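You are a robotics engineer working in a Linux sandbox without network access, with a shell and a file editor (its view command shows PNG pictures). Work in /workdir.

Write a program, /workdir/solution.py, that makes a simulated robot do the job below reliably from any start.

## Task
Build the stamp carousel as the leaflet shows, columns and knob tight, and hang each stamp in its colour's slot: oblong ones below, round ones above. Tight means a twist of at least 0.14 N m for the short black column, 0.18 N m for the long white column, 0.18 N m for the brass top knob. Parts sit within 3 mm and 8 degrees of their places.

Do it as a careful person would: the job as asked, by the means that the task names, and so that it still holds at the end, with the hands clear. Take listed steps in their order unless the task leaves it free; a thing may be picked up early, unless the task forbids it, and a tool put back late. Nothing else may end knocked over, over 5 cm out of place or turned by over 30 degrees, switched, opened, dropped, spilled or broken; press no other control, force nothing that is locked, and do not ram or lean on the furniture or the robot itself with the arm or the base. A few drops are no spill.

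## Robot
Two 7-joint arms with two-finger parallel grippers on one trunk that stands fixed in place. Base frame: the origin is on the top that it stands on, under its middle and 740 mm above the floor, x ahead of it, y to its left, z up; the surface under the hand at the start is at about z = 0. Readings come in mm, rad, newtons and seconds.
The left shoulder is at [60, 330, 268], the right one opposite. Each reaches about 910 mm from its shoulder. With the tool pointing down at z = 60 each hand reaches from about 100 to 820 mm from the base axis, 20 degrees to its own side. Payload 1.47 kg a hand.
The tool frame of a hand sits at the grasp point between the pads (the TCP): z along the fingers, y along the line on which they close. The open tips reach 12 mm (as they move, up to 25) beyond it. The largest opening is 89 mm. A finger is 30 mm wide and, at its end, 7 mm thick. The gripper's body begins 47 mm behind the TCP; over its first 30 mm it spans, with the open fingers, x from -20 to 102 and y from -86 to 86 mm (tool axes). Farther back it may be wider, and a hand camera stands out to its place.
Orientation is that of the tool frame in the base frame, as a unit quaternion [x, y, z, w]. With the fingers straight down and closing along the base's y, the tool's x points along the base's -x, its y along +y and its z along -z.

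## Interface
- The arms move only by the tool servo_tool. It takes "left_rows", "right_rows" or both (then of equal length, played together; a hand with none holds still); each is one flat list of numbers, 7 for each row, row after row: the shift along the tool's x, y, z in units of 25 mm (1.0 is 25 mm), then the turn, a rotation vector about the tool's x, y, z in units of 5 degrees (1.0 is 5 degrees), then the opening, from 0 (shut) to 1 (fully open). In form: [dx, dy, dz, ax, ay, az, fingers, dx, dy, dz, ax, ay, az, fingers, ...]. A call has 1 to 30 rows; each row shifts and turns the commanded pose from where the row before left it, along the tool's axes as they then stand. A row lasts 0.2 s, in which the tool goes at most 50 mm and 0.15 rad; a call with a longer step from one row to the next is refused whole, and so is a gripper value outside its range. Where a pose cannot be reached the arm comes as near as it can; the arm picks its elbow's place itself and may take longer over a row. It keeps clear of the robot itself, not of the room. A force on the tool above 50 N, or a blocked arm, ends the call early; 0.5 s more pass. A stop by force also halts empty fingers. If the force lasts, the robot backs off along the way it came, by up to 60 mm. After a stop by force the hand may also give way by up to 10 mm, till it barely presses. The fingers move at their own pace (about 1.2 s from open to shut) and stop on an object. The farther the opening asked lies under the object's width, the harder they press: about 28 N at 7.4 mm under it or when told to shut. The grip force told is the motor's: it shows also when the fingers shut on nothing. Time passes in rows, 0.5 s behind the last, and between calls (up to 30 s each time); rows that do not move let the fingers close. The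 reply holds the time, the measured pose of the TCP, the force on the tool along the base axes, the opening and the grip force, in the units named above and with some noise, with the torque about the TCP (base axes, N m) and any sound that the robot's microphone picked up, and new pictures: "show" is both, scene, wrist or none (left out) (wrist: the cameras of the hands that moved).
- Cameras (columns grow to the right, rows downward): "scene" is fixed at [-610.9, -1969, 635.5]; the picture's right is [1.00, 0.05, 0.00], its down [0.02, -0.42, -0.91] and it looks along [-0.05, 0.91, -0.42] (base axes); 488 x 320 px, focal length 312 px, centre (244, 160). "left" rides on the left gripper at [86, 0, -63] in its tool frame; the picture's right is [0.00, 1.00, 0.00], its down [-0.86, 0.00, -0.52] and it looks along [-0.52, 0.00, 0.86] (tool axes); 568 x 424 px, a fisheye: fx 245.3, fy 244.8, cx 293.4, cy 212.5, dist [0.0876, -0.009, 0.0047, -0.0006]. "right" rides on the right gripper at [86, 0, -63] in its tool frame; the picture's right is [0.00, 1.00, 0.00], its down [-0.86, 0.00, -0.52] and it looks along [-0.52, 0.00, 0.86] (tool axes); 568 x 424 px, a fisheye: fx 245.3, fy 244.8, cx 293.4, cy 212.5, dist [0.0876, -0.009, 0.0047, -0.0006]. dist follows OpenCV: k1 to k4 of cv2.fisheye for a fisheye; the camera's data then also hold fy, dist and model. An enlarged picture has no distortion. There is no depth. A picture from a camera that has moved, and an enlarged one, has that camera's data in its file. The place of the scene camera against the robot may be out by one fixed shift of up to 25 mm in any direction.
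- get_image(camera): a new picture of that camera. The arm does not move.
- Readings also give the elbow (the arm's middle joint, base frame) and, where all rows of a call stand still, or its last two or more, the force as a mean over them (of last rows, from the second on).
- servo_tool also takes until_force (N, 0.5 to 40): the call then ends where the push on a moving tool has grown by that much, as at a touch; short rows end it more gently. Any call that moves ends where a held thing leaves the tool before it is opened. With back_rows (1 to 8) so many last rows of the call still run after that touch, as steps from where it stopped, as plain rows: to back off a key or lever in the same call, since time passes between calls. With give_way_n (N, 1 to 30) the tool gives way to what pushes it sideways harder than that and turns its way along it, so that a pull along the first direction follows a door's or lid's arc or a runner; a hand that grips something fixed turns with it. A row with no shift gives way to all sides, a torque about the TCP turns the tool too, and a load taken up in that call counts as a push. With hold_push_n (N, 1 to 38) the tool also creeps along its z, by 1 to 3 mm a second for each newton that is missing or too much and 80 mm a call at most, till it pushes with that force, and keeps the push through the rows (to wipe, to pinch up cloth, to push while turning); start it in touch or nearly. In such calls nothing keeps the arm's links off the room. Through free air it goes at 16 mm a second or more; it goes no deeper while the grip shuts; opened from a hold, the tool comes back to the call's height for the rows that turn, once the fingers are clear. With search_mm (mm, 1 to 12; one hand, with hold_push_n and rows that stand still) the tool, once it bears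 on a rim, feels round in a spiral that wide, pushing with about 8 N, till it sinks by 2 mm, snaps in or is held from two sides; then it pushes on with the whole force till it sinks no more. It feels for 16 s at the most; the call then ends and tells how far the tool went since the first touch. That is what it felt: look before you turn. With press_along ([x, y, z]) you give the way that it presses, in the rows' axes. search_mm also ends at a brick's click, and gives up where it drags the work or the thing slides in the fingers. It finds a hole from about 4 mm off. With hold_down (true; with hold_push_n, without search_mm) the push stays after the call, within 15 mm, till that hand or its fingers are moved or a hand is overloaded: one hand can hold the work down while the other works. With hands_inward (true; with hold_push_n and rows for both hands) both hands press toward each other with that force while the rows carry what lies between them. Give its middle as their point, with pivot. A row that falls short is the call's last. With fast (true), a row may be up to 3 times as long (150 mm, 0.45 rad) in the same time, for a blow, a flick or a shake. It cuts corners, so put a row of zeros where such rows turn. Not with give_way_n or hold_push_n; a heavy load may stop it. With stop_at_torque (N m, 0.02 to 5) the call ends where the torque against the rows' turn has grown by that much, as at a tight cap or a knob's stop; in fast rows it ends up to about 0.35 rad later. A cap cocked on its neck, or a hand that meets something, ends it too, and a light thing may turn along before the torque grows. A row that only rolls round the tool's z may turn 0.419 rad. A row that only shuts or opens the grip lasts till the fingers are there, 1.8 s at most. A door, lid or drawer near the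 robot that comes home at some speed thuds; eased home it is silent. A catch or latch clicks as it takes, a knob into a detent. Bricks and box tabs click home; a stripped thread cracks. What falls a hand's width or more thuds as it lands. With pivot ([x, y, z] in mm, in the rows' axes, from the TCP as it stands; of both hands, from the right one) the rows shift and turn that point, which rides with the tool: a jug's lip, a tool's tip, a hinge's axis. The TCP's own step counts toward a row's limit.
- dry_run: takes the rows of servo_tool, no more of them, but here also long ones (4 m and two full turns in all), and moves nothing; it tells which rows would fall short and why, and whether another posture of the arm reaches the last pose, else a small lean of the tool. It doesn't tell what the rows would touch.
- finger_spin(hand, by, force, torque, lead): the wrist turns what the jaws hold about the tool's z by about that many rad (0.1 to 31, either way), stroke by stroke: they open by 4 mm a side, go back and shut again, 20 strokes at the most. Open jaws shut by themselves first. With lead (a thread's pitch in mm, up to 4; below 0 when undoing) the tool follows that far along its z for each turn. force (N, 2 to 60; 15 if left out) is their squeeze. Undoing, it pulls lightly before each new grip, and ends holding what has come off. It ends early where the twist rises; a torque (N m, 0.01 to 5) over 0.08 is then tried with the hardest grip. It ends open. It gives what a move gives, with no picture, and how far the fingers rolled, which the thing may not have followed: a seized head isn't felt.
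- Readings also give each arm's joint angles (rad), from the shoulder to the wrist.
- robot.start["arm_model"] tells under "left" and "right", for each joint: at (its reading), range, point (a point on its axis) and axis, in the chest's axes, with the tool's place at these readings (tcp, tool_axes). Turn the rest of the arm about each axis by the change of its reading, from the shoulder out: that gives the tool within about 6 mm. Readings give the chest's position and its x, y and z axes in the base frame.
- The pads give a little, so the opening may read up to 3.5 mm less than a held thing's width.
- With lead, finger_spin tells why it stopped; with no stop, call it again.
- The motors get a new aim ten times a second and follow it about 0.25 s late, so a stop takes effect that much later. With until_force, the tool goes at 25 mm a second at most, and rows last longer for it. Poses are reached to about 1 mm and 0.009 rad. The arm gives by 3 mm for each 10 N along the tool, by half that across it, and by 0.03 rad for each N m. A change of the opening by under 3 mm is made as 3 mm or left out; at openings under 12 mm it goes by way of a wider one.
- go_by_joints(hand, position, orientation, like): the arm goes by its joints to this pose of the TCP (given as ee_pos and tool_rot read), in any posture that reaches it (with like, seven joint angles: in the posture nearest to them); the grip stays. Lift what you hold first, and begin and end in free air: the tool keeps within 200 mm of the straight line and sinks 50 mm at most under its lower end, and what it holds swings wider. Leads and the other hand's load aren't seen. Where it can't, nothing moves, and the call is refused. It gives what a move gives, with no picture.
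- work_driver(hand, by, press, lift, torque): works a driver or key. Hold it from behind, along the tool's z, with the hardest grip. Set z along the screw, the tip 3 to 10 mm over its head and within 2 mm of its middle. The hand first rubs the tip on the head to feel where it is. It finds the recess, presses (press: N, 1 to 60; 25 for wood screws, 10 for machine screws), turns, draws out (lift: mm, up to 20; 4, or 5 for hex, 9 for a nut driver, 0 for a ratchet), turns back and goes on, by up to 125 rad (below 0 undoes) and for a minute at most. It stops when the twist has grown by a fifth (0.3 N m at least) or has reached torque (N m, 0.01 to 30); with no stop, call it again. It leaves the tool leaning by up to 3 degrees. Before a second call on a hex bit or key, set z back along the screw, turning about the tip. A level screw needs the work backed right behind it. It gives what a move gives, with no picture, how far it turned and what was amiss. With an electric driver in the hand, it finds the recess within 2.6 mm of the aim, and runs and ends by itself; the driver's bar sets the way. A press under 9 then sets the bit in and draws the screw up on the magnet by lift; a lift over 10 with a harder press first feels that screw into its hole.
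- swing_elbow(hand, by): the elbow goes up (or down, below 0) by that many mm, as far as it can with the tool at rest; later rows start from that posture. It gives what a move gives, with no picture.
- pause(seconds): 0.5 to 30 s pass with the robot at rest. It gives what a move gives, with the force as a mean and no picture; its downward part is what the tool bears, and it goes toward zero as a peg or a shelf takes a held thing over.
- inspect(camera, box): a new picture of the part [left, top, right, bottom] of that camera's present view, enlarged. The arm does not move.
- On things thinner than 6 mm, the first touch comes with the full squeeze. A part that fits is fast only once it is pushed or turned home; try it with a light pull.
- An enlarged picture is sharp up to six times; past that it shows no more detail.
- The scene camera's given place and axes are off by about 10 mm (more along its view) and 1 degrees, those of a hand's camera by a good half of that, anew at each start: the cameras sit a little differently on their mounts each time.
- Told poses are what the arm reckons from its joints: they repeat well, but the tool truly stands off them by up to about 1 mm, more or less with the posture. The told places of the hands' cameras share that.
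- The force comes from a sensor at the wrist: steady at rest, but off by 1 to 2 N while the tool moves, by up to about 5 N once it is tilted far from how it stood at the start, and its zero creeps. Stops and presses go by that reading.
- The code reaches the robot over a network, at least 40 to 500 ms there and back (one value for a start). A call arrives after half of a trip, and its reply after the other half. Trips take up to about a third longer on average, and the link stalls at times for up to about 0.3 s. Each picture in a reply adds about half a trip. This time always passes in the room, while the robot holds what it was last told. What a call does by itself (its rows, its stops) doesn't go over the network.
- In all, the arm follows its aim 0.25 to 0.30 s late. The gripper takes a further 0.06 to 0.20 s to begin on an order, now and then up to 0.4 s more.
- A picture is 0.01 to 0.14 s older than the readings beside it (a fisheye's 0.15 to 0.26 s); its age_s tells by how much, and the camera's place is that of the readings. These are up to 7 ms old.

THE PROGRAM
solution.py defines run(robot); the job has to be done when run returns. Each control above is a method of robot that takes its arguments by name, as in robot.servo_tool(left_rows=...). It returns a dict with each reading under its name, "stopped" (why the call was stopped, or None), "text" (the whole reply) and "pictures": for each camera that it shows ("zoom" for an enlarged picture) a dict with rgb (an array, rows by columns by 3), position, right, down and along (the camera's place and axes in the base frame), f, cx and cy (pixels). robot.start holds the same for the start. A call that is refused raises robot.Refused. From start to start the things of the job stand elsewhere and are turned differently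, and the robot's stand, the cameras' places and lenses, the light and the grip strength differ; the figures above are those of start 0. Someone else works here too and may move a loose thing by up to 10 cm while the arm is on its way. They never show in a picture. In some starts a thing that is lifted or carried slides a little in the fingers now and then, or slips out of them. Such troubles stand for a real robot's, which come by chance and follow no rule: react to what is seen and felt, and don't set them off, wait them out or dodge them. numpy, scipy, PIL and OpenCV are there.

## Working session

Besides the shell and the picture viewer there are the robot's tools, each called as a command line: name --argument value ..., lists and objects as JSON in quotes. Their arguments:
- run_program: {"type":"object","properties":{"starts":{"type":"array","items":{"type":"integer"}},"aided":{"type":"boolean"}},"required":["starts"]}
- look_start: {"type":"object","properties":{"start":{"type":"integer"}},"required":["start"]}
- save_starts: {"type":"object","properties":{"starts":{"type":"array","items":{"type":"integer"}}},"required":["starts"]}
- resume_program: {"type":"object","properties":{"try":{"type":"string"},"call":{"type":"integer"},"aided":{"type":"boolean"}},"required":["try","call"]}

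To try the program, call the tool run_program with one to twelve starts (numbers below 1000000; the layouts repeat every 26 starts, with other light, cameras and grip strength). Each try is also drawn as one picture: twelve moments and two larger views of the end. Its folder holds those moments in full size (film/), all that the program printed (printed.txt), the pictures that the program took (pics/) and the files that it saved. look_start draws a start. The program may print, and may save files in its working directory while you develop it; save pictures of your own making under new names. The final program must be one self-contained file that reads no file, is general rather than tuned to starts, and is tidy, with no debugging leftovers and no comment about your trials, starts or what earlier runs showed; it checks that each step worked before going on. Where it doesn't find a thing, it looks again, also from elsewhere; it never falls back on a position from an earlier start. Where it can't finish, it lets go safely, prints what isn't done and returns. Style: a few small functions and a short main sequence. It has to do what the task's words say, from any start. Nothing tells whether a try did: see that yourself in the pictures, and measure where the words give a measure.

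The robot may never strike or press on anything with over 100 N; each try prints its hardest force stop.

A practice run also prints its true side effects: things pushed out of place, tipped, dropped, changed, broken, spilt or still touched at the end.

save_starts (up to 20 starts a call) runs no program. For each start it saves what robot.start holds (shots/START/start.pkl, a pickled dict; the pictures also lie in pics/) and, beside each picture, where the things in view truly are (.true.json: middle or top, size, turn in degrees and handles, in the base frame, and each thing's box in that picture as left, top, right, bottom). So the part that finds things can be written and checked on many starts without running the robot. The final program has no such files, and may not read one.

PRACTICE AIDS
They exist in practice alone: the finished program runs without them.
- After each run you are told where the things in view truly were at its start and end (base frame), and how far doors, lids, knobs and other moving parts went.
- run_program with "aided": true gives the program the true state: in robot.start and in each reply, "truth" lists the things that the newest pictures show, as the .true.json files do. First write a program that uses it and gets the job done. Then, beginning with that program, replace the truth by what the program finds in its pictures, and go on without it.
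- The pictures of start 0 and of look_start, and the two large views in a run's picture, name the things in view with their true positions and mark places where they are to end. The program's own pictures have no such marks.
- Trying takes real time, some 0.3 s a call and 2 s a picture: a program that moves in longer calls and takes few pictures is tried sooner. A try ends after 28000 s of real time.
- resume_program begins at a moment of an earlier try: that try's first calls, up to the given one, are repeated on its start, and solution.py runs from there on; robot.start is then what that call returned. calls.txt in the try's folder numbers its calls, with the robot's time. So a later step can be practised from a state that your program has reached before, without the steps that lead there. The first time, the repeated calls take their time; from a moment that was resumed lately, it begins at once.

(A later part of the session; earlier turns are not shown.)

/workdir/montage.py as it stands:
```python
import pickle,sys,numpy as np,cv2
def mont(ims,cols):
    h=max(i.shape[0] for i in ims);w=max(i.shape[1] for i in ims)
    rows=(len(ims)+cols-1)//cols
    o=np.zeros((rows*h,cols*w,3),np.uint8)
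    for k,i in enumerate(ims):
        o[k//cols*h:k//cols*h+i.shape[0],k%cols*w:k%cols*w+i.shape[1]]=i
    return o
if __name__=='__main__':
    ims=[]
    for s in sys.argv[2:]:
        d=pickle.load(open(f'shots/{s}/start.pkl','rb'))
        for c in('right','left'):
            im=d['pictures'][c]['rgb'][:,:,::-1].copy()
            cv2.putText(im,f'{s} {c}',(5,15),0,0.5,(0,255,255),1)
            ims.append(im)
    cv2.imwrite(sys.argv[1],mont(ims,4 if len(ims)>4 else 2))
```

run_program --starts '[400,401,402,403,404,405,406,407,408,409,410,411]'

```text
start 400: the program ran to its end; ended at 1663 s after 793 calls; force stops 0; side effects: none; picture: runs/070_start400/film.png
truly, at the start (base frame, mm): large slotted disc middle [228.0, 511.0, 8.0], turned -36.0 degrees; red oblong stamp middle [454.0, -18.0, 33.0], turned 173.0 degrees; orange oblong stamp middle [432.0, 57.0, 33.0], turned -33.0 degrees; yellow oblong stamp middle [248.0, -94.0, 33.0], turned 2.0 degrees; green oblong stamp middle [189.0, 109.0, 33.0], turned -17.0 degrees; teal oblong stamp middle [332.0, 235.0, 33.0], turned -4.0 degrees; blue oblong stamp middle [380.0, -288.0, 33.0], turned 145.0 degrees; purple oblong stamp middle [414.0, -154.0, 33.0], turned -163.0 degrees; black oblong stamp middle [310.0, -90.0, 33.0], turned 118.0 degrees; small slotted disc middle [579.0, 540.0, 8.0], turned -1.0 degrees; red round stamp middle [442.0, -216.0, 33.0], turned 55.0 degrees; white round stamp middle [483.0, -343.0, 33.0], turned 157.0 degrees; green round stamp middle [374.0, -212.0, 33.0], turned -128.0 degrees; yellow round stamp middle [331.0, -365.0, 33.0], turned -133.0 degrees; blue round stamp middle [399.0, -87.0, 33.0], turned 118.0 degrees; black round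 stamp middle [459.0, -88.0, 33.0], turned -165.0 degrees
truly, at the end (base frame, mm): large slotted disc middle [318.0, 112.0, 94.0], turned -90.0 degrees; red oblong stamp middle [318.0, 38.0, 79.0], turned 0.0 degrees; orange oblong stamp middle [370.0, 59.0, 79.0], turned 45.0 degrees; yellow oblong stamp middle [392.0, 112.0, 79.0], turned 90.0 degrees; green oblong stamp middle [371.0, 164.0, 79.0], turned 134.0 degrees; teal oblong stamp middle [319.0, 186.0, 79.0], turned -180.0 degrees; blue oblong stamp middle [265.0, 165.0, 79.0], turned -135.0 degrees; purple oblong stamp middle [244.0, 113.0, 79.0], turned -90.0 degrees; black oblong stamp middle [266.0, 60.0, 79.0], turned -45.0 degrees; small slotted disc middle [318.0, 112.0, 184.0], turned -90.0 degrees; red round stamp middle [318.0, 63.0, 169.0], turned -51.0 degrees; white round stamp middle [360.0, 88.0, 169.0], turned 143.0 degrees; green round stamp middle [360.0, 137.0, 169.0], turned -105.0 degrees; yellow round stamp middle [317.0, 161.0, 169.0], turned -20.0 degrees; blue round stamp middle [275.0, 135.0, 169.0], turned -114.0 degrees; black round stamp middle [275.0, 87.0, 169.0], turned -15.0 degrees
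truly, parts that move: first tall cupboard door turns from 0 (shut) to 90 (open) degrees: 0 at the start, 0 to 0 on the way, 0 at the end
The carousel is built and all stamps hang in their slots.

start 401: the program ran to its end; ended at 1712 s after 808 calls; force stops 0; side effects: none; picture: runs/070_start401/film.png
truly, at the start (base frame, mm): large slotted disc middle [265.0, 384.0, 8.0], turned -172.0 degrees; red oblong stamp middle [367.0, 25.0, 33.0], turned 117.0 degrees; orange oblong stamp middle [394.0, 192.0, 33.0], turned -97.0 degrees; yellow oblong stamp middle [388.0, 101.0, 33.0], turned -164.0 degrees; green oblong stamp middle [413.0, -116.0, 33.0], turned -71.0 degrees; teal oblong stamp middle [270.0, -111.0, 33.0], turned -140.0 degrees; blue oblong stamp middle [143.0, 140.0, 33.0], turned -102.0 degrees; black oblong stamp middle [98.0, 58.0, 33.0], turned 173.0 degrees; small slotted disc middle [318.0, 635.0, 8.0], turned 51.0 degrees; red round stamp middle [195.0, -153.0, 33.0], turned -90.0 degrees; white round stamp middle [196.0, -356.0, 33.0], turned -30.0 degrees; green round stamp middle [299.0, -31.0, 33.0], turned -56.0 degrees; yellow round stamp middle [201.0, -264.0, 33.0], turned -141.0 degrees; blue round stamp middle [438.0, 42.0, 33.0], turned 67.0 degrees; black round stamp middle [359.0, -263.0, 33.0], turned 80.0 degrees; long white column middle [425.0, 340.0, 13.0], turned 125.0 degrees
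truly, at the end (base frame, mm): large slotted disc middle [268.0, 159.0, 94.0], turned -90.0 degrees; red oblong stamp middle [268.0, 85.0, 79.0], turned 0.0 degrees; orange oblong stamp middle [319.0, 106.0, 79.0], turned 45.0 degrees; yellow oblong stamp middle [342.0, 158.0, 79.0], turned 89.0 degrees; green oblong stamp middle [321.0, 210.0, 79.0], turned 133.0 degrees; teal oblong stamp middle [268.0, 233.0, 79.0], turned -180.0 degrees; blue oblong stamp middle [215.0, 210.0, 79.0], turned -133.0 degrees; purple oblong stamp middle [194.0, 158.0, 79.0], turned -91.0 degrees; black oblong stamp middle [215.0, 107.0, 79.0], turned -46.0 degrees; small slotted disc middle [268.0, 158.0, 184.0], turned -91.0 degrees; red round stamp middle [267.0, 109.0, 169.0], turned 36.0 degrees; white round stamp middle [311.0, 134.0, 169.0], turned -82.0 degrees; green round stamp middle [312.0, 182.0, 169.0], turned -63.0 degrees; yellow round stamp middle [268.0, 208.0, 169.0], turned 8.0 degrees; blue round stamp middle [226.0, 184.0, 169.0], turned -79.0 degrees; black round stamp middle [225.0, 136.0, 169.0], turned -56.0 degrees
truly, parts that move: first tall cupboard door turns from 0 (shut) to 90 (open) degrees: 0 at the start, 0 to 0 on the way, 0 at the end
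The carousel is built and all stamps hang in their slots.

start 402: the program ran to its end; ended at 1629 s after 715 calls; force stops 0; side effects: none; picture: runs/070_start402/film.png
truly, at the start (base frame, mm): large slotted disc middle [255.0, 349.0, 8.0], turned 62.0 degrees; red oblong stamp middle [382.0, -353.0, 33.0], turned -14.0 degrees; orange oblong stamp middle [402.0, -215.0, 33.0], turned 27.0 degrees; yellow oblong stamp middle [129.0, -77.0, 33.0], turned -135.0 degrees; green oblong stamp middle [271.0, -332.0, 33.0], turned 178.0 degrees; teal oblong stamp middle [261.0, -272.0, 33.0], turned -106.0 degrees; blue oblong stamp middle [184.0, -8.0, 33.0], turned -87.0 degrees; purple oblong stamp middle [148.0, -160.0, 33.0], turned -58.0 degrees; black oblong stamp middle [351.0, -288.0, 33.0], turned -70.0 degrees; small slotted disc middle [515.0, 457.0, 8.0], turned -155.0 degrees; red round stamp middle [337.0, -465.0, 33.0], turned -97.0 degrees; white round stamp middle [240.0, -438.0, 33.0], turned -1.0 degrees; green round stamp middle [441.0, -365.0, 33.0], turned -84.0 degrees; yellow round stamp middle [397.0, -474.0, 33.0], turned 100.0 degrees; blue round stamp middle [459.0, -85.0, 33.0], turned 72.0 degrees; black round stamp middle [496.0, -216.0, 33.0], turned 83.0 degrees
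truly, at the end (base frame, mm): large slotted disc middle [318.0, 13.0, 94.0], turned -90.0 degrees; red oblong stamp middle [319.0, -62.0, 79.0], turned 0.0 degrees; orange oblong stamp middle [370.0, -40.0, 79.0], turned 45.0 degrees; yellow oblong stamp middle [392.0, 13.0, 79.0], turned 90.0 degrees; green oblong stamp middle [371.0, 66.0, 79.0], turned 135.0 degrees; teal oblong stamp middle [317.0, 87.0, 79.0], turned 180.0 degrees; blue oblong stamp middle [267.0, 66.0, 79.0], turned -135.0 degrees; purple oblong stamp middle [244.0, 14.0, 79.0], turned -89.0 degrees; black oblong stamp middle [265.0, -39.0, 79.0], turned -46.0 degrees; small slotted disc middle [318.0, 12.0, 184.0], turned -84.0 degrees; red round stamp middle [324.0, -37.0, 169.0], turned -154.0 degrees; white round stamp middle [363.0, -8.0, 169.0], turned 126.0 degrees; green round stamp middle [358.0, 41.0, 169.0], turned -29.0 degrees; yellow round stamp middle [313.0, 61.0, 169.0], turned -141.0 degrees; blue round stamp middle [273.0, 32.0, 169.0], turned -147.0 degrees; black round stamp middle [279.0, -18.0, 169.0], turned -60.0 degrees
truly, parts that move: first tall cupboard door turns from 0 (shut) to 90 (open) degrees: 0 at the start, 0 to 0 on the way, 0 at the end
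The carousel is built and all stamps hang in their slots.

start 403: the program ran to its end; ended at 1863 s after 780 calls; force stops 0; side effects: none; picture: runs/070_start403/film.png
truly, at the start (base frame, mm): large slotted disc middle [230.0, 209.0, 8.0], turned 176.0 degrees; red oblong stamp middle [167.0, -450.0, 33.0], turned 122.0 degrees; orange oblong stamp middle [453.0, 2.0, 33.0], turned 131.0 degrees; yellow oblong stamp middle [421.0, -240.0, 33.0], turned 116.0 degrees; green oblong stamp middle [232.0, -610.0, 33.0], turned -147.0 degrees; teal oblong stamp middle [272.0, -398.0, 33.0], turned -103.0 degrees; blue oblong stamp middle [454.0, -386.0, 33.0], turned 35.0 degrees; purple oblong stamp middle [224.0, -205.0, 33.0], turned -109.0 degrees; black oblong stamp middle [557.0, -439.0, 33.0], turned 81.0 degrees; small slotted disc middle [585.0, 270.0, 8.0], turned -15.0 degrees; red round stamp middle [488.0, -187.0, 33.0], turned 170.0 degrees; white round stamp middle [328.0, -366.0, 33.0], turned -43.0 degrees; green round stamp middle [100.0, -487.0, 33.0], turned -136.0 degrees; yellow round stamp middle [454.0, -298.0, 33.0], turned -90.0 degrees; blue round stamp middle [246.0, -480.0, 33.0], turned -159.0 degrees; black round stamp middle [248.0, -279.0, 33.0], turned 112.0 degrees
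truly, at the end (base frame, mm): large slotted disc middle [319.0, -88.0, 94.0], turned -90.0 degrees; red oblong stamp middle [318.0, -162.0, 79.0], turned -2.0 degrees; orange oblong stamp middle [372.0, -141.0, 79.0], turned 44.0 degrees; yellow oblong stamp middle [393.0, -89.0, 79.0], turned 89.0 degrees; green oblong stamp middle [372.0, -36.0, 79.0], turned 135.0 degrees; teal oblong stamp middle [319.0, -14.0, 79.0], turned 178.0 degrees; blue oblong stamp middle [266.0, -35.0, 79.0], turned -136.0 degrees; purple oblong stamp middle [244.0, -88.0, 79.0], turned -90.0 degrees; black oblong stamp middle [265.0, -139.0, 79.0], turned -47.0 degrees; small slotted disc middle [319.0, -88.0, 184.0], turned -95.0 degrees; red round stamp middle [314.0, -137.0, 169.0], turned 26.0 degrees; white round stamp middle [359.0, -117.0, 169.0], turned -55.0 degrees; green round stamp middle [364.0, -68.0, 169.0], turned -81.0 degrees; yellow round stamp middle [323.0, -39.0, 169.0], turned 3.0 degrees; blue round stamp middle [279.0, -60.0, 169.0], turned 41.0 degrees; black round stamp middle [274.0, -110.0, 169.0], turned 2.0 degrees
truly, parts that move: first tall cupboard door turns from 0 (shut) to 90 (open) degrees: 0 at the start, 0 to 0 on the way, 0 at the end
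Trying again: the small disc is not where it was.
The carousel is built and all stamps hang in their slots.

start 404: the program ran to its end; ended at 1588 s after 776 calls; force stops 0; side effects: none; picture: runs/070_start404/film.png
truly, at the start (base frame, mm): large slotted disc middle [224.0, 395.0, 8.0], turned 90.0 degrees; red oblong stamp middle [90.0, -438.0, 33.0], turned -9.0 degrees; orange oblong stamp middle [386.0, -164.0, 33.0], turned -76.0 degrees; yellow oblong stamp middle [329.0, -126.0, 33.0], turned 0.0 degrees; green oblong stamp middle [320.0, 127.0, 33.0], turned 110.0 degrees; teal oblong stamp middle [95.0, -21.0, 33.0], turned -34.0 degrees; blue oblong stamp middle [224.0, -365.0, 33.0], turned -115.0 degrees; purple oblong stamp middle [469.0, -168.0, 33.0], turned -151.0 degrees; black oblong stamp middle [531.0, -321.0, 33.0], turned 76.0 degrees; small slotted disc middle [577.0, 378.0, 8.0], turned 146.0 degrees; red round stamp middle [439.0, -386.0, 33.0], turned -90.0 degrees; white round stamp middle [205.0, -293.0, 33.0], turned 47.0 degrees; green round stamp middle [310.0, -356.0, 33.0], turned 99.0 degrees; yellow round stamp middle [116.0, -104.0, 33.0], turned -124.0 degrees; blue round stamp middle [367.0, -379.0, 33.0], turned -11.0 degrees; black round stamp middle [291.0, -241.0, 33.0], turned -164.0 degrees
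truly, at the end (base frame, mm): large slotted disc middle [318.0, 10.0, 94.0], turned -90.0 degrees; red oblong stamp middle [317.0, -64.0, 79.0], turned -1.0 degrees; orange oblong stamp middle [370.0, -43.0, 79.0], turned 45.0 degrees; yellow oblong stamp middle [392.0, 11.0, 79.0], turned 90.0 degrees; green oblong stamp middle [370.0, 64.0, 79.0], turned 136.0 degrees; teal oblong stamp middle [318.0, 85.0, 79.0], turned 179.0 degrees; blue oblong stamp middle [266.0, 63.0, 79.0], turned -135.0 degrees; purple oblong stamp middle [243.0, 10.0, 79.0], turned -90.0 degrees; black oblong stamp middle [265.0, -42.0, 79.0], turned -43.0 degrees; small slotted disc middle [317.0, 11.0, 184.0], turned -91.0 degrees; red round stamp middle [316.0, -38.0, 169.0], turned -172.0 degrees; white round stamp middle [360.0, -14.0, 169.0], turned -29.0 degrees; green round stamp middle [360.0, 35.0, 169.0], turned 146.0 degrees; yellow round stamp middle [318.0, 60.0, 169.0], turned 33.0 degrees; blue round stamp middle [275.0, 36.0, 169.0], turned 161.0 degrees; black round stamp middle [275.0, -14.0, 169.0], turned -9.0 degrees
The carousel is built and all stamps hang in their slots.

start 405: the program ran to its end; ended at 1503 s after 713 calls; force stops 0; side effects: none; picture: runs/070_start405/film.png
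truly, at the start (base frame, mm): large slotted disc middle [245.0, 390.0, 8.0], turned -176.0 degrees; red oblong stamp middle [342.0, -259.0, 33.0], turned -71.0 degrees; orange oblong stamp middle [498.0, -76.0, 33.0], turned 135.0 degrees; yellow oblong stamp middle [307.0, -329.0, 33.0], turned -42.0 degrees; green oblong stamp middle [199.0, -120.0, 33.0], turned 82.0 degrees; teal oblong stamp middle [321.0, 206.0, 33.0], turned 113.0 degrees; blue oblong stamp middle [416.0, -141.0, 33.0], turned -128.0 degrees; purple oblong stamp middle [81.0, -178.0, 33.0], turned 38.0 degrees; black oblong stamp middle [494.0, -205.0, 33.0], turned -16.0 degrees; small slotted disc middle [465.0, 372.0, 8.0], turned -136.0 degrees; red round stamp middle [452.0, -457.0, 33.0], turned -135.0 degrees; white round stamp middle [194.0, -304.0, 33.0], turned -92.0 degrees; green round stamp middle [424.0, -219.0, 33.0], turned 92.0 degrees; yellow round stamp middle [335.0, -117.0, 33.0], turned 135.0 degrees; blue round stamp middle [360.0, 148.0, 33.0], turned 43.0 degrees; black round stamp middle [163.0, -411.0, 33.0], turned -155.0 degrees
truly, at the end (base frame, mm): large slotted disc middle [319.0, 11.0, 94.0], turned -92.0 degrees; red oblong stamp middle [316.0, -63.0, 79.0], turned -3.0 degrees; orange oblong stamp middle [370.0, -43.0, 79.0], turned 45.0 degrees; yellow oblong stamp middle [392.0, 9.0, 79.0], turned 87.0 degrees; green oblong stamp middle [373.0, 62.0, 79.0], turned 132.0 degrees; teal oblong stamp middle [322.0, 86.0, 79.0], turned 177.0 degrees; blue oblong stamp middle [268.0, 66.0, 79.0], turned -138.0 degrees; purple oblong stamp middle [245.0, 13.0, 79.0], turned -92.0 degrees; black oblong stamp middle [264.0, -39.0, 79.0], turned -47.0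 degrees; small slotted disc middle [318.0, 11.0, 184.0], turned -94.0 degrees; red round stamp middle [315.0, -38.0, 169.0], turned 150.0 degrees; white round stamp middle [360.0, -16.0, 169.0], turned -151.0 degrees; green round stamp middle [362.0, 33.0, 169.0], turned 119.0 degrees; yellow round stamp middle [321.0, 60.0, 169.0], turned -160.0 degrees; blue round stamp middle [277.0, 38.0, 169.0], turned 158.0 degrees; black round stamp middle [274.0, -10.0, 169.0], turned 76.0 degrees
truly, parts that move: first tall cupboard door turns from 0 (shut) to 90 (open) degrees: 0 at the start, 0 to 0 on the way, 0 at the end
The carousel is built and all stamps hang in their slots.

start 406: the program ran to its end; ended at 1718 s after 808 calls; force stops 0; side effects: none; picture: runs/070_start406/film.png
truly, at the start (base frame, mm): large slotted disc middle [242.0, 369.0, 8.0], turned -97.0 degrees; red oblong stamp middle [246.0, -208.0, 33.0], turned -89.0 degrees; orange oblong stamp middle [117.0, -213.0, 33.0], turned -162.0 degrees; yellow oblong stamp middle [469.0, -29.0, 33.0], turned -112.0 degrees; green oblong stamp middle [196.0, -235.0, 33.0], turned 112.0 degrees; teal oblong stamp middle [294.0, -170.0, 33.0], turned 175.0 degrees; blue oblong stamp middle [341.0, 168.0, 33.0], turned 73.0 degrees; purple oblong stamp middle [527.0, -399.0, 33.0], turned -24.0 degrees; black oblong stamp middle [400.0, -242.0, 33.0], turned -44.0 degrees; small slotted disc middle [504.0, 415.0, 8.0], turned 38.0 degrees; red round stamp middle [300.0, -255.0, 33.0], turned -125.0 degrees; white round stamp middle [244.0, -377.0, 33.0], turned 147.0 degrees; green round stamp middle [326.0, -441.0, 33.0], turned 66.0 degrees; yellow round stamp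 middle [408.0, -343.0, 33.0], turned 31.0 degrees; blue round stamp middle [454.0, -161.0, 33.0], turned -163.0 degrees; black round stamp middle [278.0, -101.0, 33.0], turned -52.0 degrees
truly, at the end (base frame, mm): large slotted disc middle [318.0, 11.0, 94.0], turned -90.0 degrees; red oblong stamp middle [316.0, -63.0, 79.0], turned -1.0 degrees; orange oblong stamp middle [369.0, -42.0, 79.0], turned 44.0 degrees; yellow oblong stamp middle [392.0, 10.0, 79.0], turned 87.0 degrees; green oblong stamp middle [370.0, 64.0, 79.0], turned 135.0 degrees; teal oblong stamp middle [318.0, 86.0, 79.0], turned -180.0 degrees; blue oblong stamp middle [265.0, 63.0, 79.0], turned -136.0 degrees; purple oblong stamp middle [243.0, 12.0, 79.0], turned -91.0 degrees; black oblong stamp middle [265.0, -40.0, 79.0], turned -46.0 degrees; small slotted disc middle [318.0, 11.0, 184.0], turned -91.0 degrees; red round stamp middle [317.0, -38.0, 169.0], turned 127.0 degrees; white round stamp middle [359.0, -14.0, 169.0], turned -94.0 degrees; green round stamp middle [360.0, 36.0, 169.0], turned 132.0 degrees; yellow round stamp middle [318.0, 61.0, 169.0], turned 121.0 degrees; blue round stamp middle [275.0, 36.0, 169.0], turned -23.0 degrees; black round stamp middle [274.0, -12.0, 169.0], turned -145.0 degrees
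The carousel is built and all stamps hang in their slots.

start 407: the program ran to its end; ended at 1721 s after 818 calls; force stops 0; side effects: none; picture: runs/070_start407/film.png
truly, at the start (base frame, mm): large slotted disc middle [298.0, 436.0, 8.0], turned -111.0 degrees; red oblong stamp middle [262.0, -185.0, 33.0], turned -17.0 degrees; orange oblong stamp middle [454.0, -71.0, 33.0], turned 0.0 degrees; yellow oblong stamp middle [180.0, 175.0, 33.0], turned -164.0 degrees; green oblong stamp middle [141.0, -26.0, 33.0], turned 58.0 degrees; teal oblong stamp middle [296.0, 241.0, 33.0], turned 37.0 degrees; blue oblong stamp middle [410.0, -13.0, 33.0], turned -11.0 degrees; purple oblong stamp middle [350.0, -132.0, 33.0], turned 168.0 degrees; black oblong stamp middle [225.0, -388.0, 33.0], turned -72.0 degrees; small slotted disc middle [613.0, 552.0, 8.0], turned -80.0 degrees; red round stamp middle [432.0, -377.0, 33.0], turned -30.0 degrees; white round stamp middle [439.0, 156.0, 33.0], turned 8.0 degrees; green round stamp middle [200.0, -70.0, 33.0], turned -55.0 degrees; yellow round stamp middle [387.0, -80.0, 33.0], turned 158.0 degrees; blue round stamp middle [383.0, -276.0, 33.0], turned -103.0 degrees; black round stamp middle [175.0, -245.0, 33.0], turned 136.0 degrees
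truly, at the end (base frame, mm): large slotted disc middle [318.0, 112.0, 94.0], turned -91.0 degrees; red oblong stamp middle [317.0, 38.0, 79.0], turned -2.0 degrees; orange oblong stamp middle [370.0, 59.0, 79.0], turned 43.0 degrees; yellow oblong stamp middle [392.0, 110.0, 79.0], turned 87.0 degrees; green oblong stamp middle [370.0, 164.0, 79.0], turned 134.0 degrees; teal oblong stamp middle [319.0, 186.0, 79.0], turned 179.0 degrees; blue oblong stamp middle [267.0, 166.0, 79.0], turned -138.0 degrees; purple oblong stamp middle [244.0, 113.0, 79.0], turned -91.0 degrees; black oblong stamp middle [265.0, 60.0, 79.0], turned -45.0 degrees; small slotted disc middle [318.0, 112.0, 184.0], turned -92.0 degrees; red round stamp middle [316.0, 63.0, 169.0], turned -115.0 degrees; white round stamp middle [360.0, 86.0, 169.0], turned -71.0 degrees; green round stamp middle [361.0, 135.0, 169.0], turned -73.0 degrees; yellow round stamp middle [319.0, 161.0, 169.0], turned -138.0 degrees; blue round stamp middle [276.0, 137.0, 169.0], turned 49.0 degrees; black round stamp middle [274.0, 89.0, 169.0], turned -80.0 degrees
Trying again: the short black column slipped out of the fingers.
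Trying again: the long white column slipped out of the fingers.
Trying again: the small disc is not where it was.
Trying again: the white round stamp slipped out of the fingers.
The carousel is built and all stamps hang in their slots.

start 408: the program ran to its end; ended at 1720 s after 753 calls; force stops 0; side effects: none; picture: runs/070_start408/film.png
truly, at the start (base frame, mm): large slotted disc middle [286.0, 471.0, 8.0], turned -97.0 degrees; red oblong stamp middle [242.0, 9.0, 33.0], turned -3.0 degrees; orange oblong stamp middle [295.0, 289.0, 33.0], turned 3.0 degrees; yellow oblong stamp middle [368.0, -212.0, 33.0], turned 36.0 degrees; green oblong stamp middle [360.0, -73.0, 33.0], turned -139.0 degrees; teal oblong stamp middle [280.0, -197.0, 33.0], turned 77.0 degrees; blue oblong stamp middle [461.0, 244.0, 33.0], turned -49.0 degrees; purple oblong stamp middle [434.0, 107.0, 33.0], turned 25.0 degrees; black oblong stamp middle [423.0, 46.0, 33.0], turned 6.0 degrees; small slotted disc middle [565.0, 512.0, 8.0], turned 95.0 degrees; red round stamp middle [197.0, -261.0, 33.0], turned 62.0 degrees; white round stamp middle [334.0, 22.0, 33.0], turned -28.0 degrees; green round stamp middle [156.0, -37.0, 33.0], turned -176.0 degrees; yellow round stamp middle [253.0, -299.0, 33.0], turned -116.0 degrees; blue round stamp middle [536.0, -221.0, 33.0], turned -45.0 degrees; black round stamp middle [481.0, 45.0, 33.0], turned 17.0 degrees
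truly, at the end (base frame, mm): large slotted disc middle [319.0, 162.0, 94.0], turned -90.0 degrees; red oblong stamp middle [319.0, 87.0, 79.0], turned 0.0 degrees; orange oblong stamp middle [372.0, 110.0, 79.0], turned 46.0 degrees; yellow oblong stamp middle [393.0, 162.0, 79.0], turned 90.0 degrees; green oblong stamp middle [371.0, 214.0, 79.0], turned 134.0 degrees; teal oblong stamp middle [320.0, 237.0, 79.0], turned 179.0 degrees; blue oblong stamp middle [267.0, 215.0, 79.0], turned -132.0 degrees; purple oblong stamp middle [244.0, 162.0, 79.0], turned -91.0 degrees; black oblong stamp middle [265.0, 110.0, 79.0], turned -44.0 degrees; small slotted disc middle [318.0, 161.0, 184.0], turned -85.0 degrees; red round stamp middle [322.0, 113.0, 169.0], turned 70.0 degrees; white round stamp middle [363.0, 141.0, 169.0], turned 11.0 degrees; green round stamp middle [358.0, 189.0, 169.0], turned 165.0 degrees; yellow round stamp middle [313.0, 211.0, 169.0], turned 104.0 degrees; blue round stamp middle [273.0, 183.0, 169.0], turned -55.0 degrees; black round stamp middle [278.0, 133.0, 169.0], turned -80.0 degrees
The carousel is built and all stamps hang in their slots.

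start 409: the program ran to its end; ended at 1723 s after 759 calls; force stops 0; side effects: none; picture: runs/070_start409/film.png
truly, at the start (base frame, mm): large slotted disc middle [320.0, 341.0, 8.0], turned -88.0 degrees; red oblong stamp middle [400.0, -101.0, 33.0], turned -117.0 degrees; orange oblong stamp middle [449.0, -215.0, 33.0], turned -160.0 degrees; yellow oblong stamp middle [259.0, -413.0, 33.0], turned -95.0 degrees; green oblong stamp middle [170.0, 2.0, 33.0], turned 25.0 degrees; teal oblong stamp middle [229.0, -203.0, 33.0], turned -117.0 degrees; blue oblong stamp middle [438.0, 148.0, 33.0], turned 174.0 degrees; purple oblong stamp middle [302.0, -136.0, 33.0], turned -70.0 degrees; black oblong stamp middle [348.0, -62.0, 33.0], turned 87.0 degrees; small slotted disc middle [590.0, 414.0, 8.0], turned -8.0 degrees; red round stamp middle [520.0, -265.0, 33.0], turned 124.0 degrees; white round stamp middle [405.0, -446.0, 33.0], turned 8.0 degrees; green round stamp middle [195.0, -263.0, 33.0], turned 150.0 degrees; yellow round stamp middle [210.0, -84.0, 33.0], turned -140.0 degrees; blue round stamp middle [267.0, -261.0, 33.0], turned 68.0 degrees; black round stamp middle [156.0, -146.0, 33.0], turned 90.0 degrees
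truly, at the end (base frame, mm): large slotted disc middle [318.0, 62.0, 94.0], turned -91.0 degrees; red oblong stamp middle [316.0, -12.0, 79.0], turned -1.0 degrees; orange oblong stamp middle [370.0, 9.0, 79.0], turned 44.0 degrees; yellow oblong stamp middle [392.0, 62.0, 79.0], turned 87.0 degrees; green oblong stamp middle [372.0, 113.0, 79.0], turned 134.0 degrees; teal oblong stamp middle [320.0, 136.0, 79.0], turned 179.0 degrees; blue oblong stamp middle [267.0, 115.0, 79.0], turned -136.0 degrees; purple oblong stamp middle [244.0, 62.0, 79.0], turned -90.0 degrees; black oblong stamp middle [265.0, 10.0, 79.0], turned -45.0 degrees; small slotted disc middle [319.0, 62.0, 184.0], turned -91.0 degrees; red round stamp middle [318.0, 13.0, 169.0], turned 25.0 degrees; white round stamp middle [361.0, 37.0, 169.0], turned 11.0 degrees; green round stamp middle [362.0, 87.0, 169.0], turned 123.0 degrees; yellow round stamp middle [320.0, 111.0, 169.0], turned -106.0 degrees; blue round stamp middle [277.0, 87.0, 169.0], turned -74.0 degrees; black round stamp middle [277.0, 38.0, 169.0], turned -12.0 degrees
The carousel is built and all stamps hang in their slots.

start 410: the program ran to its end; ended at 1647 s after 746 calls; force stops 0; side effects: none; picture: runs/070_start410/film.png
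truly, at the start (base frame, mm): large slotted disc middle [279.0, 484.0, 8.0], turned 25.0 degrees; red oblong stamp middle [428.0, -344.0, 33.0], turned 88.0 degrees; orange oblong stamp middle [259.0, -155.0, 33.0], turned 167.0 degrees; yellow oblong stamp middle [188.0, -376.0, 33.0], turned -25.0 degrees; green oblong stamp middle [285.0, -354.0, 33.0], turned 121.0 degrees; teal oblong stamp middle [428.0, 266.0, 33.0], turned 172.0 degrees; blue oblong stamp middle [262.0, -21.0, 33.0], turned -16.0 degrees; purple oblong stamp middle [488.0, 45.0, 33.0], turned -80.0 degrees; black oblong stamp middle [486.0, -110.0, 33.0], turned -88.0 degrees; small slotted disc middle [566.0, 468.0, 8.0], turned 139.0 degrees; red round stamp middle [361.0, -90.0, 33.0], turned 76.0 degrees; white round stamp middle [374.0, -163.0, 33.0], turned 152.0 degrees; green round stamp middle [397.0, -244.0, 33.0], turned 168.0 degrees; yellow round stamp middle [117.0, -58.0, 33.0], turned -106.0 degrees; blue round stamp middle [330.0, -26.0, 33.0], turned -39.0 degrees; black round stamp middle [319.0, -258.0, 33.0], turned 38.0 degrees
truly, at the end (base frame, mm): large slotted disc middle [318.0, 112.0, 94.0], turned -90.0 degrees; red oblong stamp middle [317.0, 38.0, 79.0], turned -1.0 degrees; orange oblong stamp middle [370.0, 60.0, 79.0], turned 44.0 degrees; yellow oblong stamp middle [392.0, 113.0, 79.0], turned 90.0 degrees; green oblong stamp middle [370.0, 164.0, 79.0], turned 133.0 degrees; teal oblong stamp middle [318.0, 186.0, 79.0], turned -179.0 degrees; blue oblong stamp middle [265.0, 164.0, 79.0], turned -137.0 degrees; purple oblong stamp middle [243.0, 113.0, 79.0], turned -90.0 degrees; black oblong stamp middle [265.0, 60.0, 79.0], turned -45.0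 degrees; small slotted disc middle [318.0, 112.0, 184.0], turned -90.0 degrees; red round stamp middle [318.0, 62.0, 169.0], turned -52.0 degrees; white round stamp middle [361.0, 87.0, 169.0], turned 109.0 degrees; green round stamp middle [361.0, 136.0, 169.0], turned -161.0 degrees; yellow round stamp middle [319.0, 161.0, 169.0], turned -81.0 degrees; blue round stamp middle [276.0, 137.0, 169.0], turned 80.0 degrees; black round stamp middle [276.0, 87.0, 169.0], turned -110.0 degrees
truly, parts that move: first tall cupboard door turns from 0 (shut) to 90 (open) degrees: 0 at the start, 0 to 0 on the way, 0 at the end
The carousel is built and all stamps hang in their slots.

start 411: the program ran to its end; ended at 2091 s after 916 calls; force stops 0; side effects: none; picture: runs/070_start411/film.png
truly, at the start (base frame, mm): large slotted disc middle [253.0, 398.0, 8.0], turned -80.0 degrees; red oblong stamp middle [170.0, -176.0, 33.0], turned -68.0 degrees; orange oblong stamp middle [86.0, -160.0, 33.0], turned 31.0 degrees; yellow oblong stamp middle [324.0, -4.0, 33.0], turned 47.0 degrees; green oblong stamp middle [5.0, -229.0, 33.0], turned 46.0 degrees; teal oblong stamp middle [130.0, 66.0, 33.0], turned 141.0 degrees; blue oblong stamp middle [396.0, 187.0, 33.0], turned 125.0 degrees; purple oblong stamp middle [258.0, -243.0, 33.0], turned 24.0 degrees; black oblong stamp middle [519.0, -134.0, 33.0], turned -48.0 degrees; small slotted disc middle [541.0, 619.0, 8.0], turned 27.0 degrees; red round stamp middle [450.0, -23.0, 33.0], turned 70.0 degrees; white round stamp middle [394.0, 37.0, 33.0], turned -103.0 degrees; green round stamp middle [402.0, -180.0, 33.0], turned 148.0 degrees; yellow round stamp middle [377.0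, -88.0, 33.0], turned -124.0 degrees; blue round stamp middle [243.0, 5.0, 33.0], turned -21.0 degrees; black round stamp middle [70.0, 49.0, 33.0], turned 92.0 degrees
truly, at the end (base frame, mm): large slotted disc middle [266.0, 162.0, 94.0], turned -92.0 degrees; red oblong stamp middle [263.0, 88.0, 79.0], turned -4.0 degrees; orange oblong stamp middle [317.0, 108.0, 79.0], turned 42.0 degrees; yellow oblong stamp middle [341.0, 159.0, 79.0], turned 88.0 degrees; green oblong stamp middle [321.0, 213.0, 79.0], turned 132.0 degrees; teal oblong stamp middle [268.0, 236.0, 79.0], turned 178.0 degrees; blue oblong stamp middle [215.0, 216.0, 79.0], turned -135.0 degrees; purple oblong stamp middle [192.0, 166.0, 79.0], turned -93.0 degrees; black oblong stamp middle [212.0, 112.0, 79.0], turned -50.0 degrees; small slotted disc middle [267.0, 162.0, 184.0], turned -92.0 degrees; red round stamp middle [265.0, 113.0, 169.0], turned -151.0 degrees; white round stamp middle [309.0, 136.0, 169.0], turned -80.0 degrees; green round stamp middle [310.0, 185.0, 169.0], turned 166.0 degrees; yellow round stamp middle [269.0, 211.0, 169.0], turned -7.0 degrees; blue round stamp middle [224.0, 188.0, 169.0], turned -155.0 degrees; black round stamp middle [222.0, 139.0, 169.0], turned -138.0 degrees
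Trying again: the short black column slipped out of the fingers.
Trying again: the purple oblong stamp does not go into its place.
Trying again: the purple oblong stamp slipped out of the fingers.
Trying again: the purple oblong stamp slipped out of the fingers.
Trying again: the white round stamp slipped out of the fingers.
The carousel is built and all stamps hang in their slots.
```

```bash
cd /workdir && ls runs/070_start411 && cat t105.py && cat lib.py | head -60 && cat drop2.py && cat body.py && cat devlog.py
```

```text
calls.txt
film
film.png
pics
printed.txt
solution.py
from lib import *
import sys
rows=[]
for a in sys.argv[1:]:
    run,n,z=a.split(':'); r=Rec(run); S=states(run); c=r.cell(); n=max(k for k in S if isinstance(k,int) and k<=int(n)); load_state(c,S[n])
    ks=[k for k,s in enumerate(r.shots) if s[4]>n][:12]; pick=[ks[0],ks[2],ks[5],ks[8]]
    rows.append(np.hstack([cv2.resize(crop(r.view(c,k),[],c.base.pose.p+float(z)*Z,130,2),(400,400)) for k in pick])); print(run,n)
cv2.imwrite('v/a.png',np.vstack(rows))
import glob,pickle,json,time,os
exec(''.join(open(f).read() for f in sorted(glob.glob('/workdir/src/*.py'))))
np.set_printoptions(precision=1, suppress=True, linewidth=200)
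from montage import mont
class Dummy:
    class Refused(Exception): pass
    def __init__(s,start): s.start=start
def shot(n): return Cell(Dummy(pickle.load(open(f'/workdir/shots/{n}/start.pkl','rb'))))
def draw(view,things,scale=2):
    im=cv2.resize(view.rgb[:,:,::-1],None,fx=scale,fy=scale,interpolation=cv2.INTER_CUBIC)
    for t,pose in things:
        for part in t.kind.parts+t.kind.marks+t.kind.details+t.kind.labels:
            _,px,_=view.outline(pose@part.corners)
            for u in px[view.framed(px)]: cv2.circle(im,tuple(np.rint((u+.5)*scale-.5).astype(int).tolist()),1,(255,0,255),-1)
    return im
PAL=dict(table=(150,140,110),steel=None,wood=(140,80,30),red=(255,0,0),orange=(255,140,0),yellow=(255,255,0),green=(0,170,0),teal=(0,220,220),blue=(0,0,255),purple=(170,0,220),grey=(120,150,190),white=(255,255,255),black=(0,0,0))
def labelmap(view):
    im=np.full(view.rgb.shape,90,np.uint8)
    for k,c in PAL.items():
        if c: im[view.bits&BITS[k]>0]=c[::-1]
    im[(view.bits&BITS['white']>0)&(view.bits&BITS['grey']>0)]=(240,210,190)
    return im
def explain(h,q):
    tool,near,far=h.arm.body(q); end=placed(tool,h.end_balls()); every=np.vstack([near[-4:],far,end]); g=h.cell.solids().gap(every)
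    it=h.cell.fixed(); k=int(np.argmin([Solids([i]).gap(every).min() for i in it]))
    return dict(q=q.round(2).tolist(),p=tool.p.round().tolist(),solid=round(g.min()),which=(k,int(g.argmin())),self1=round(ball_gap(end,near)),self2=round(ball_gap(far[-5:],near)+30),rival=round(ball_gap(every,h.other.berth())))
_route=Hand.route
def route_dbg(s,goal,m):
    r=_route(s,goal,m)
    if not r and m<18: os.environ.get('V') and print('ROUTE FAIL',s.name,explain(s,s.q),explain(s,goal),sep='\n  ')
    return r
Hand.route=route_dbg
class Rec:
    def __init__(s,run):
        s.dir=sorted(glob.glob(f'/workdir/runs/{run}'))[-1]; s.rec=pickle.load(open(s.dir+'/rec.pkl','rb'))
        s.files=sorted([f for f in glob.glob(s.dir+'/pics/*.png') if '/000_' not in f],key=lambda f:int(os.path.basename(f).split('_')[0]))
        s.files=s.files[len(s.files)-sum(len(r['pictures']) for _,_,r in s.rec[1:] if not isinstance(r,str)):]
        s.start=s.rec[0][2]; s.shots=[]; reply=s.start; k=0; n=0
        for name,args,r in s.rec[1:]:
            if isinstance(r,str): continue
            n+=1
            if 'left_ee_pos' in r: reply=r
            for cam,p in r['pictures'].items():
                s.shots.append((cam,reply,p,s.files[k],n)); k+=1
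        s.last=reply
    def cell(s): return Cell(Dummy(s.start))
    def view(s,c,k):
        cam,reply,p,f,n=s.shots[k]; c.reply=reply
        v=View(c.hands[cam=='right'],dict(p,rgb=cv2.imread(f)[:,:,::-1].copy())); v.k=k; return v
def truth(n):
    out={}
    for h in('left','right'):
        for t in json.load(open(f'/workdir/shots/{n%26}/pics/000_{h}.true.json'))['things']: out[t['name'].replace('slotted ','')]=t
    return out
def report(c,n,finds=None):
    T=truth(n); o=[]
    for t in c.things[1:]:
        s=f'{t.name:20s}'
        if t.pose is None: s+=' LOST'
        else:

# ======== experiment: let things go at random moments
_dropped={}; _rng=np.random.default_rng(int(_time.time()*1000)%100000)
def _maybe(f,weight):
    def g(hand,*a,**k):
        out=f(hand,*a,**k); t=hand.load
        if t and t is not hand.other.load and t is not hand.cell.base and not _dropped.get(t.name) and _sys._getframe(1).f_code.co_name not in('set_right','ease','holds_twist') and _rng.random()<weight*float(OPT['p'])*(1 if t.hangs else 2.5):
            _dropped[t.name]=1; _b.print('DROP',t.name,_sys._getframe(1).f_code.co_name,'z%.0f r%.0f'%((hand.pose@hand.hold).p[2],apart(hand.pose.p,hand.cell.base.pose.p)),end=' '); ROBOT.note('DROP',t.name)
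            hand.grip(hand.width+6); hand.grip(0)
        return out
    return g
Hand.swing=_maybe(Hand.swing,2); Hand.slide=_maybe(Hand.slide,.7)
def _truth(name):
    for n,a,r in ROBOT.rec[::-1]:
        t=isinstance(r,dict) and r.get('truth'); t=t['things'] if isinstance(t,dict) else t or []
        for q in t:
            if q['name'].replace('slotted ','')==name: return q
_locate=locate
def locate(cell,thing):
    try: _locate(cell,thing)
    except Trouble:
        if not thing.hangs: raise
        thing.pose=Pose([2000,0,0]); thing.seated=True
    finally:
        q=_truth(thing.name)
        if q: _b.print('TRUTH','r=%.0f z=%.0f tilt %.0f'%(apart(np.array(q['centre'],float),cell.base.pose.p),q['centre'][2],q['tilt']),'found' if thing.pose and thing.pose.p[0]<1000 else 'NOT')
_see_to=see_to
def see_to(cell,thing):
    if not _see_to(cell,thing) and thing.hangs:
        _b.print('GAVE UP',thing.name); thing.pose=Pose([2000,0,0]); thing.seated=True
    return thing.seated
import builtins as _b
_states={}
def _P(p): return None if p is None else (p.p.tolist(),p.R.tolist())
def _U(p): return None if p is None else Pose(p[0],np.array(p[1]))
def dump(c):
    return dict(middle=c.middle.tolist(),leaflet=None if c.leaflet is None else c.leaflet.tolist(),shaken=c.shaken,wound=float(c.wound),
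      things=[(_P(t.pose),_P(t.last_seen),bool(t.seated),bool(t.tight),float(t.label)) for t in c.things],
      hands=[(h.bias.tolist(),h.mount.tolist(),h.table_colour.tolist(),_P(h.aim),float(h.opening),h.load and c.things.index(h.load),_P(h.hold),h.rest.tolist()) for h in c.hands])
def undump(c,s):
    c.middle=np.array(s['middle']); c.leaflet=np.array(s.get('leaflet') or c.middle+[219,-20,0]); c.shaken=s["shaken"]; c.wound=s.get("wound",0)
    for t,(a,b,d,e,f) in zip(c.things,s['things']): t.pose,t.last_seen,t.seated,t.tight,t.label=_U(a),_U(b),d,e,f
    for h,(a,b,tc,d,e,f,g,i) in zip(c.hands,s['hands']):
        h.bias,h.mount,h.table_colour,h.aim,h.opening,h.load,h.hold,h.rest=np.array(a),np.array(b),np.float32(tc),_U(d),e,f and c.things[f],_U(g),np.array(i)
def _hook(robot):
    G=globals(); note=robot.note; quiet=[0]
    def step(name,text):
        f=G[name]
        def g(*a):
            note('==',name,text(*a)); return f(*a)
        G[name]=g
    step('take',lambda c,p:f'{p.thing.name} {p.hand.name} at {p.thing.pose.p} open {p.opening} hold axis {p.hold.axis.round(2).tolist()} d {np.degrees(p.hold.inverse().yaw):.0f}')
    for n in('hand_over','set_down','seat'): step(n,lambda c,h,*a:f'{h.load.name} {h.name}')
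    step('locate',lambda c,t:t.name); step('find_label',lambda c,t:t.name); step('check_seat',lambda c,h,t:t.name)
    step('set_right',lambda c,p,*a:f'{p.thing.name} {p.hand.name} hold axis {p.hold.axis.round(2).tolist()} d {np.degrees(p.hold.inverse().yaw):.0f}')
    for n in('find_carousel','check_all','leave','back_off'): step(n,lambda c:'')
    for n in('candidates','base_in'):
        def hush(*a,f=G[n]):
            quiet[0]+=1
            try: return f(*a)
            finally: quiet[0]-=1
        G[n]=hush
    f0=fit
    def fit_(views,thing,pose,screens,freedom,axes=np.eye(3),*a,**k):
        p,q=f0(views,thing,pose,screens,freedom,axes,*a,**k)
        if not quiet[0]:
            m=thing.kind.main.middle
            note(f'fit {_sys._getframe(1).f_code.co_name} {thing.name} q{q:.2f} d{(p@m-pose@m)@axes} w{np.degrees(rotvec(p.R@pose.R.T)@axes)} at{p.p}')
            _states[robot.n,len(_states)]=('fit',_sys._getframe(1).f_code.co_name,thing.name,_P(pose),_P(p),q,robot.npic,dump(views[0].hand.cell))
        return p,q
    G['fit']=fit_
    h0=check_hold
    def check_hold_(cell,view,hand):
        a=hand.hold; d=dump(cell); quiet[0]+=1
        try: h0(cell,view,hand)
        finally: quiet[0]-=1
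        b=hand.hold; t=hand.load; m=t.kind.main.middle; q=f0([view],t,hand.pose@b,cell.screens(t),IN_HAND,hand.pose.R,(1.5,))[1]
        note(f'fit check_hold {t.name} q{q:.2f} d{b@m-a@m} w{np.degrees(rotvec(b.R@a.R.T))} at{(hand.pose@b).p}')
        _states[robot.n,len(_states)]=('fit','check_hold',t.name,_P(hand.pose@a),_P(hand.pose@b),q,robot.npic,d)
    G['check_hold']=check_hold_
    s0=search
    def search_(cell,views,lowest):
        lost=cell.lost(); finds=s0(cell,views,lowest); len(lost)>5 and note('leaflet',cell.leaflet is not None and cell.leaflet-cell.middle)
        for t in lost: note('search',t.name,'LOST' if not t.pose else f'{t.pose.p} ax{t.pose.axis} yaw {np.degrees(t.pose.yaw):.0f} lab {t.label:.1f}',' '.join('%.2f%s'%(r,'*' if t.pose and apart(p.p,t.pose.p)<1e-6 else '') for r,th,p in sorted(finds,key=lambda f:-f[0]) if th is t))
        return finds
    G['search']=search_
    a0=advance
    def advance_(cell,thing):
        _states[robot.n]=dump(cell); note('STATE',robot.n); t0=_time.process_time()
        if thing.name==STOP: raise SystemExit
        a0(cell,thing)
    G['advance']=advance_
    st0=see_to; done=[0]
    def see_to_(cell,thing):
        was=thing.seated; ok=st0(cell,thing); done[0]+=not was
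        if done[0]>=int(OPT.get('count',999)): _b.print('STOP after',thing.name,ok); raise SystemExit
        return ok
    G['see_to']=see_to_
    def print_(*a,**k):
        if k: return _b.print(*a,**k)
        'slipped' in a[0] and 'exp' in OPT or _b.print(f'[{robot.n}]',*[str(x).replace('Trying again: the ','') for x in a]); note('!!',*a); quiet.append(str(a))
        if sum('nowhere' in x for x in quiet[1:])>5: raise SystemExit
    G['print']=print_
_run=run
def run(robot):
    r=robot.start; STATE=None
    if STATES:
        STATE,START=STATES[min(STATES,key=lambda k:np.abs(np.r_[r.get('t',0),r['left_ee_pos'],r['right_ee_pos']]-k).sum())]
        robot.start=dict(START,**robot.start)
    globals()['ROBOT']=robot=Logged(robot)
    _hook(robot)
    if STATE: globals()['survey']=lambda cell:undump(cell,STATE)
    try: _run(robot)
    except SystemExit: pass
    except Exception as e: robot.note(_tb.format_exc()); _b.print('CRASH',repr(e)[:200])
    finally: robot.close(); _pickle.dump(_states,open('states.pkl','wb'))


# ======== development only
import time as _time, pickle as _pickle, sys as _sys, json as _json, traceback as _tb
np.set_printoptions(precision=1, suppress=True, linewidth=200)
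class Logged:
    def __init__(s, robot, n0=0):
        s.r=robot; s.start=robot.start; s.Refused=robot.Refused; s.n=n0; s.f=open('log.txt','w'); s.t0=_time.time(); s.npic=0
        s.rec=[('start',{},{a:b for a,b in robot.start.items() if a!='pictures'})]
    def note(s,*a):
        print('#',*a,file=s.f,flush=True)
    def __getattr__(s,name):
        def f(**k):
            hands=[h for h in('left','right') if h+'_rows' in k or k.get('hand')==h or k.get('camera')==h]
            arg={a:b for a,b in k.items() if a not in('left_rows','right_rows','hand','orientation','camera','like')}
            if 'position' in arg: arg['position']=[round(v,1) for v in arg['position']]
            for h in hands:
                if h+'_rows' in k:
                    r=np.array(k[h+'_rows']).reshape(-1,7); arg['n']=len(r); arg['d']=(r[:,:3].sum(0)*25).round(1).tolist(); arg['o']=round(float(r[-1,6])*88.8)
                    if np.abs(r[:,3:6].sum(0)).max()>.1: arg['w']=(r[:,3:6].sum(0)*5).round(0).tolist()
            try: r=getattr(s.r,name)(**k)
            except s.Refused as e:
                print('REFUSED',name,hands,arg,np.round(k.get('like',[]),2).tolist(),e,file=s.f,flush=True); s.rec.append((name,k,str(e))); raise
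            s.n+=1
            s.rec.append((name,k,{a:b for a,b in r.items() if a!='pictures'}|{'pictures':{c:{a:b for a,b in p.items() if a!='rgb'} for c,p in (r.get('pictures') or {}).items()}}))
            extra=[l.replace('the commanded pose now lies on the row\'s line, as far along as the tool got','').replace('the force on the tool changed by as much as was asked','TOUCH') for l in r['text'].split('\n') if not l.startswith(('left_','right_','t:','chest','head','taken')) and 'joints allow' not in l]
            line=f"{s.n} {r.get('t','')} {name} {''.join(h[0].upper() for h in hands)} {arg if arg else ''}"
            if r.get('pictures'): s.npic+=1; line+=f' pic{s.npic}'
            elif 'left_ee_pos' in r and name!='pause':
                for h in hands or ('left','right'):
                    line+=f" p{r[h+'_ee_pos']} F{r[h+'_contact_force']} T{r[h+'_ft_torque']} w{r[h+'_grip_width']}"
                    if name=='go_by_joints': line+=' dq%.2f'%np.abs(np.array(k['like'])-r[h+'_joint angles']).max()
                    if name in('go_by_joints','finger_spin'): line+=f" j{np.round(r[h+'_joint angles'],2).tolist()}"
            if name!='pause': print(line.replace("'",'').replace(', ',','),*extra,file=s.f,flush=True)
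            return r
        return f
    def close(s):
        _pickle.dump(s.rec,open('rec.pkl','wb')); s.note('real time %.0f'%(_time.time()-s.t0))
```

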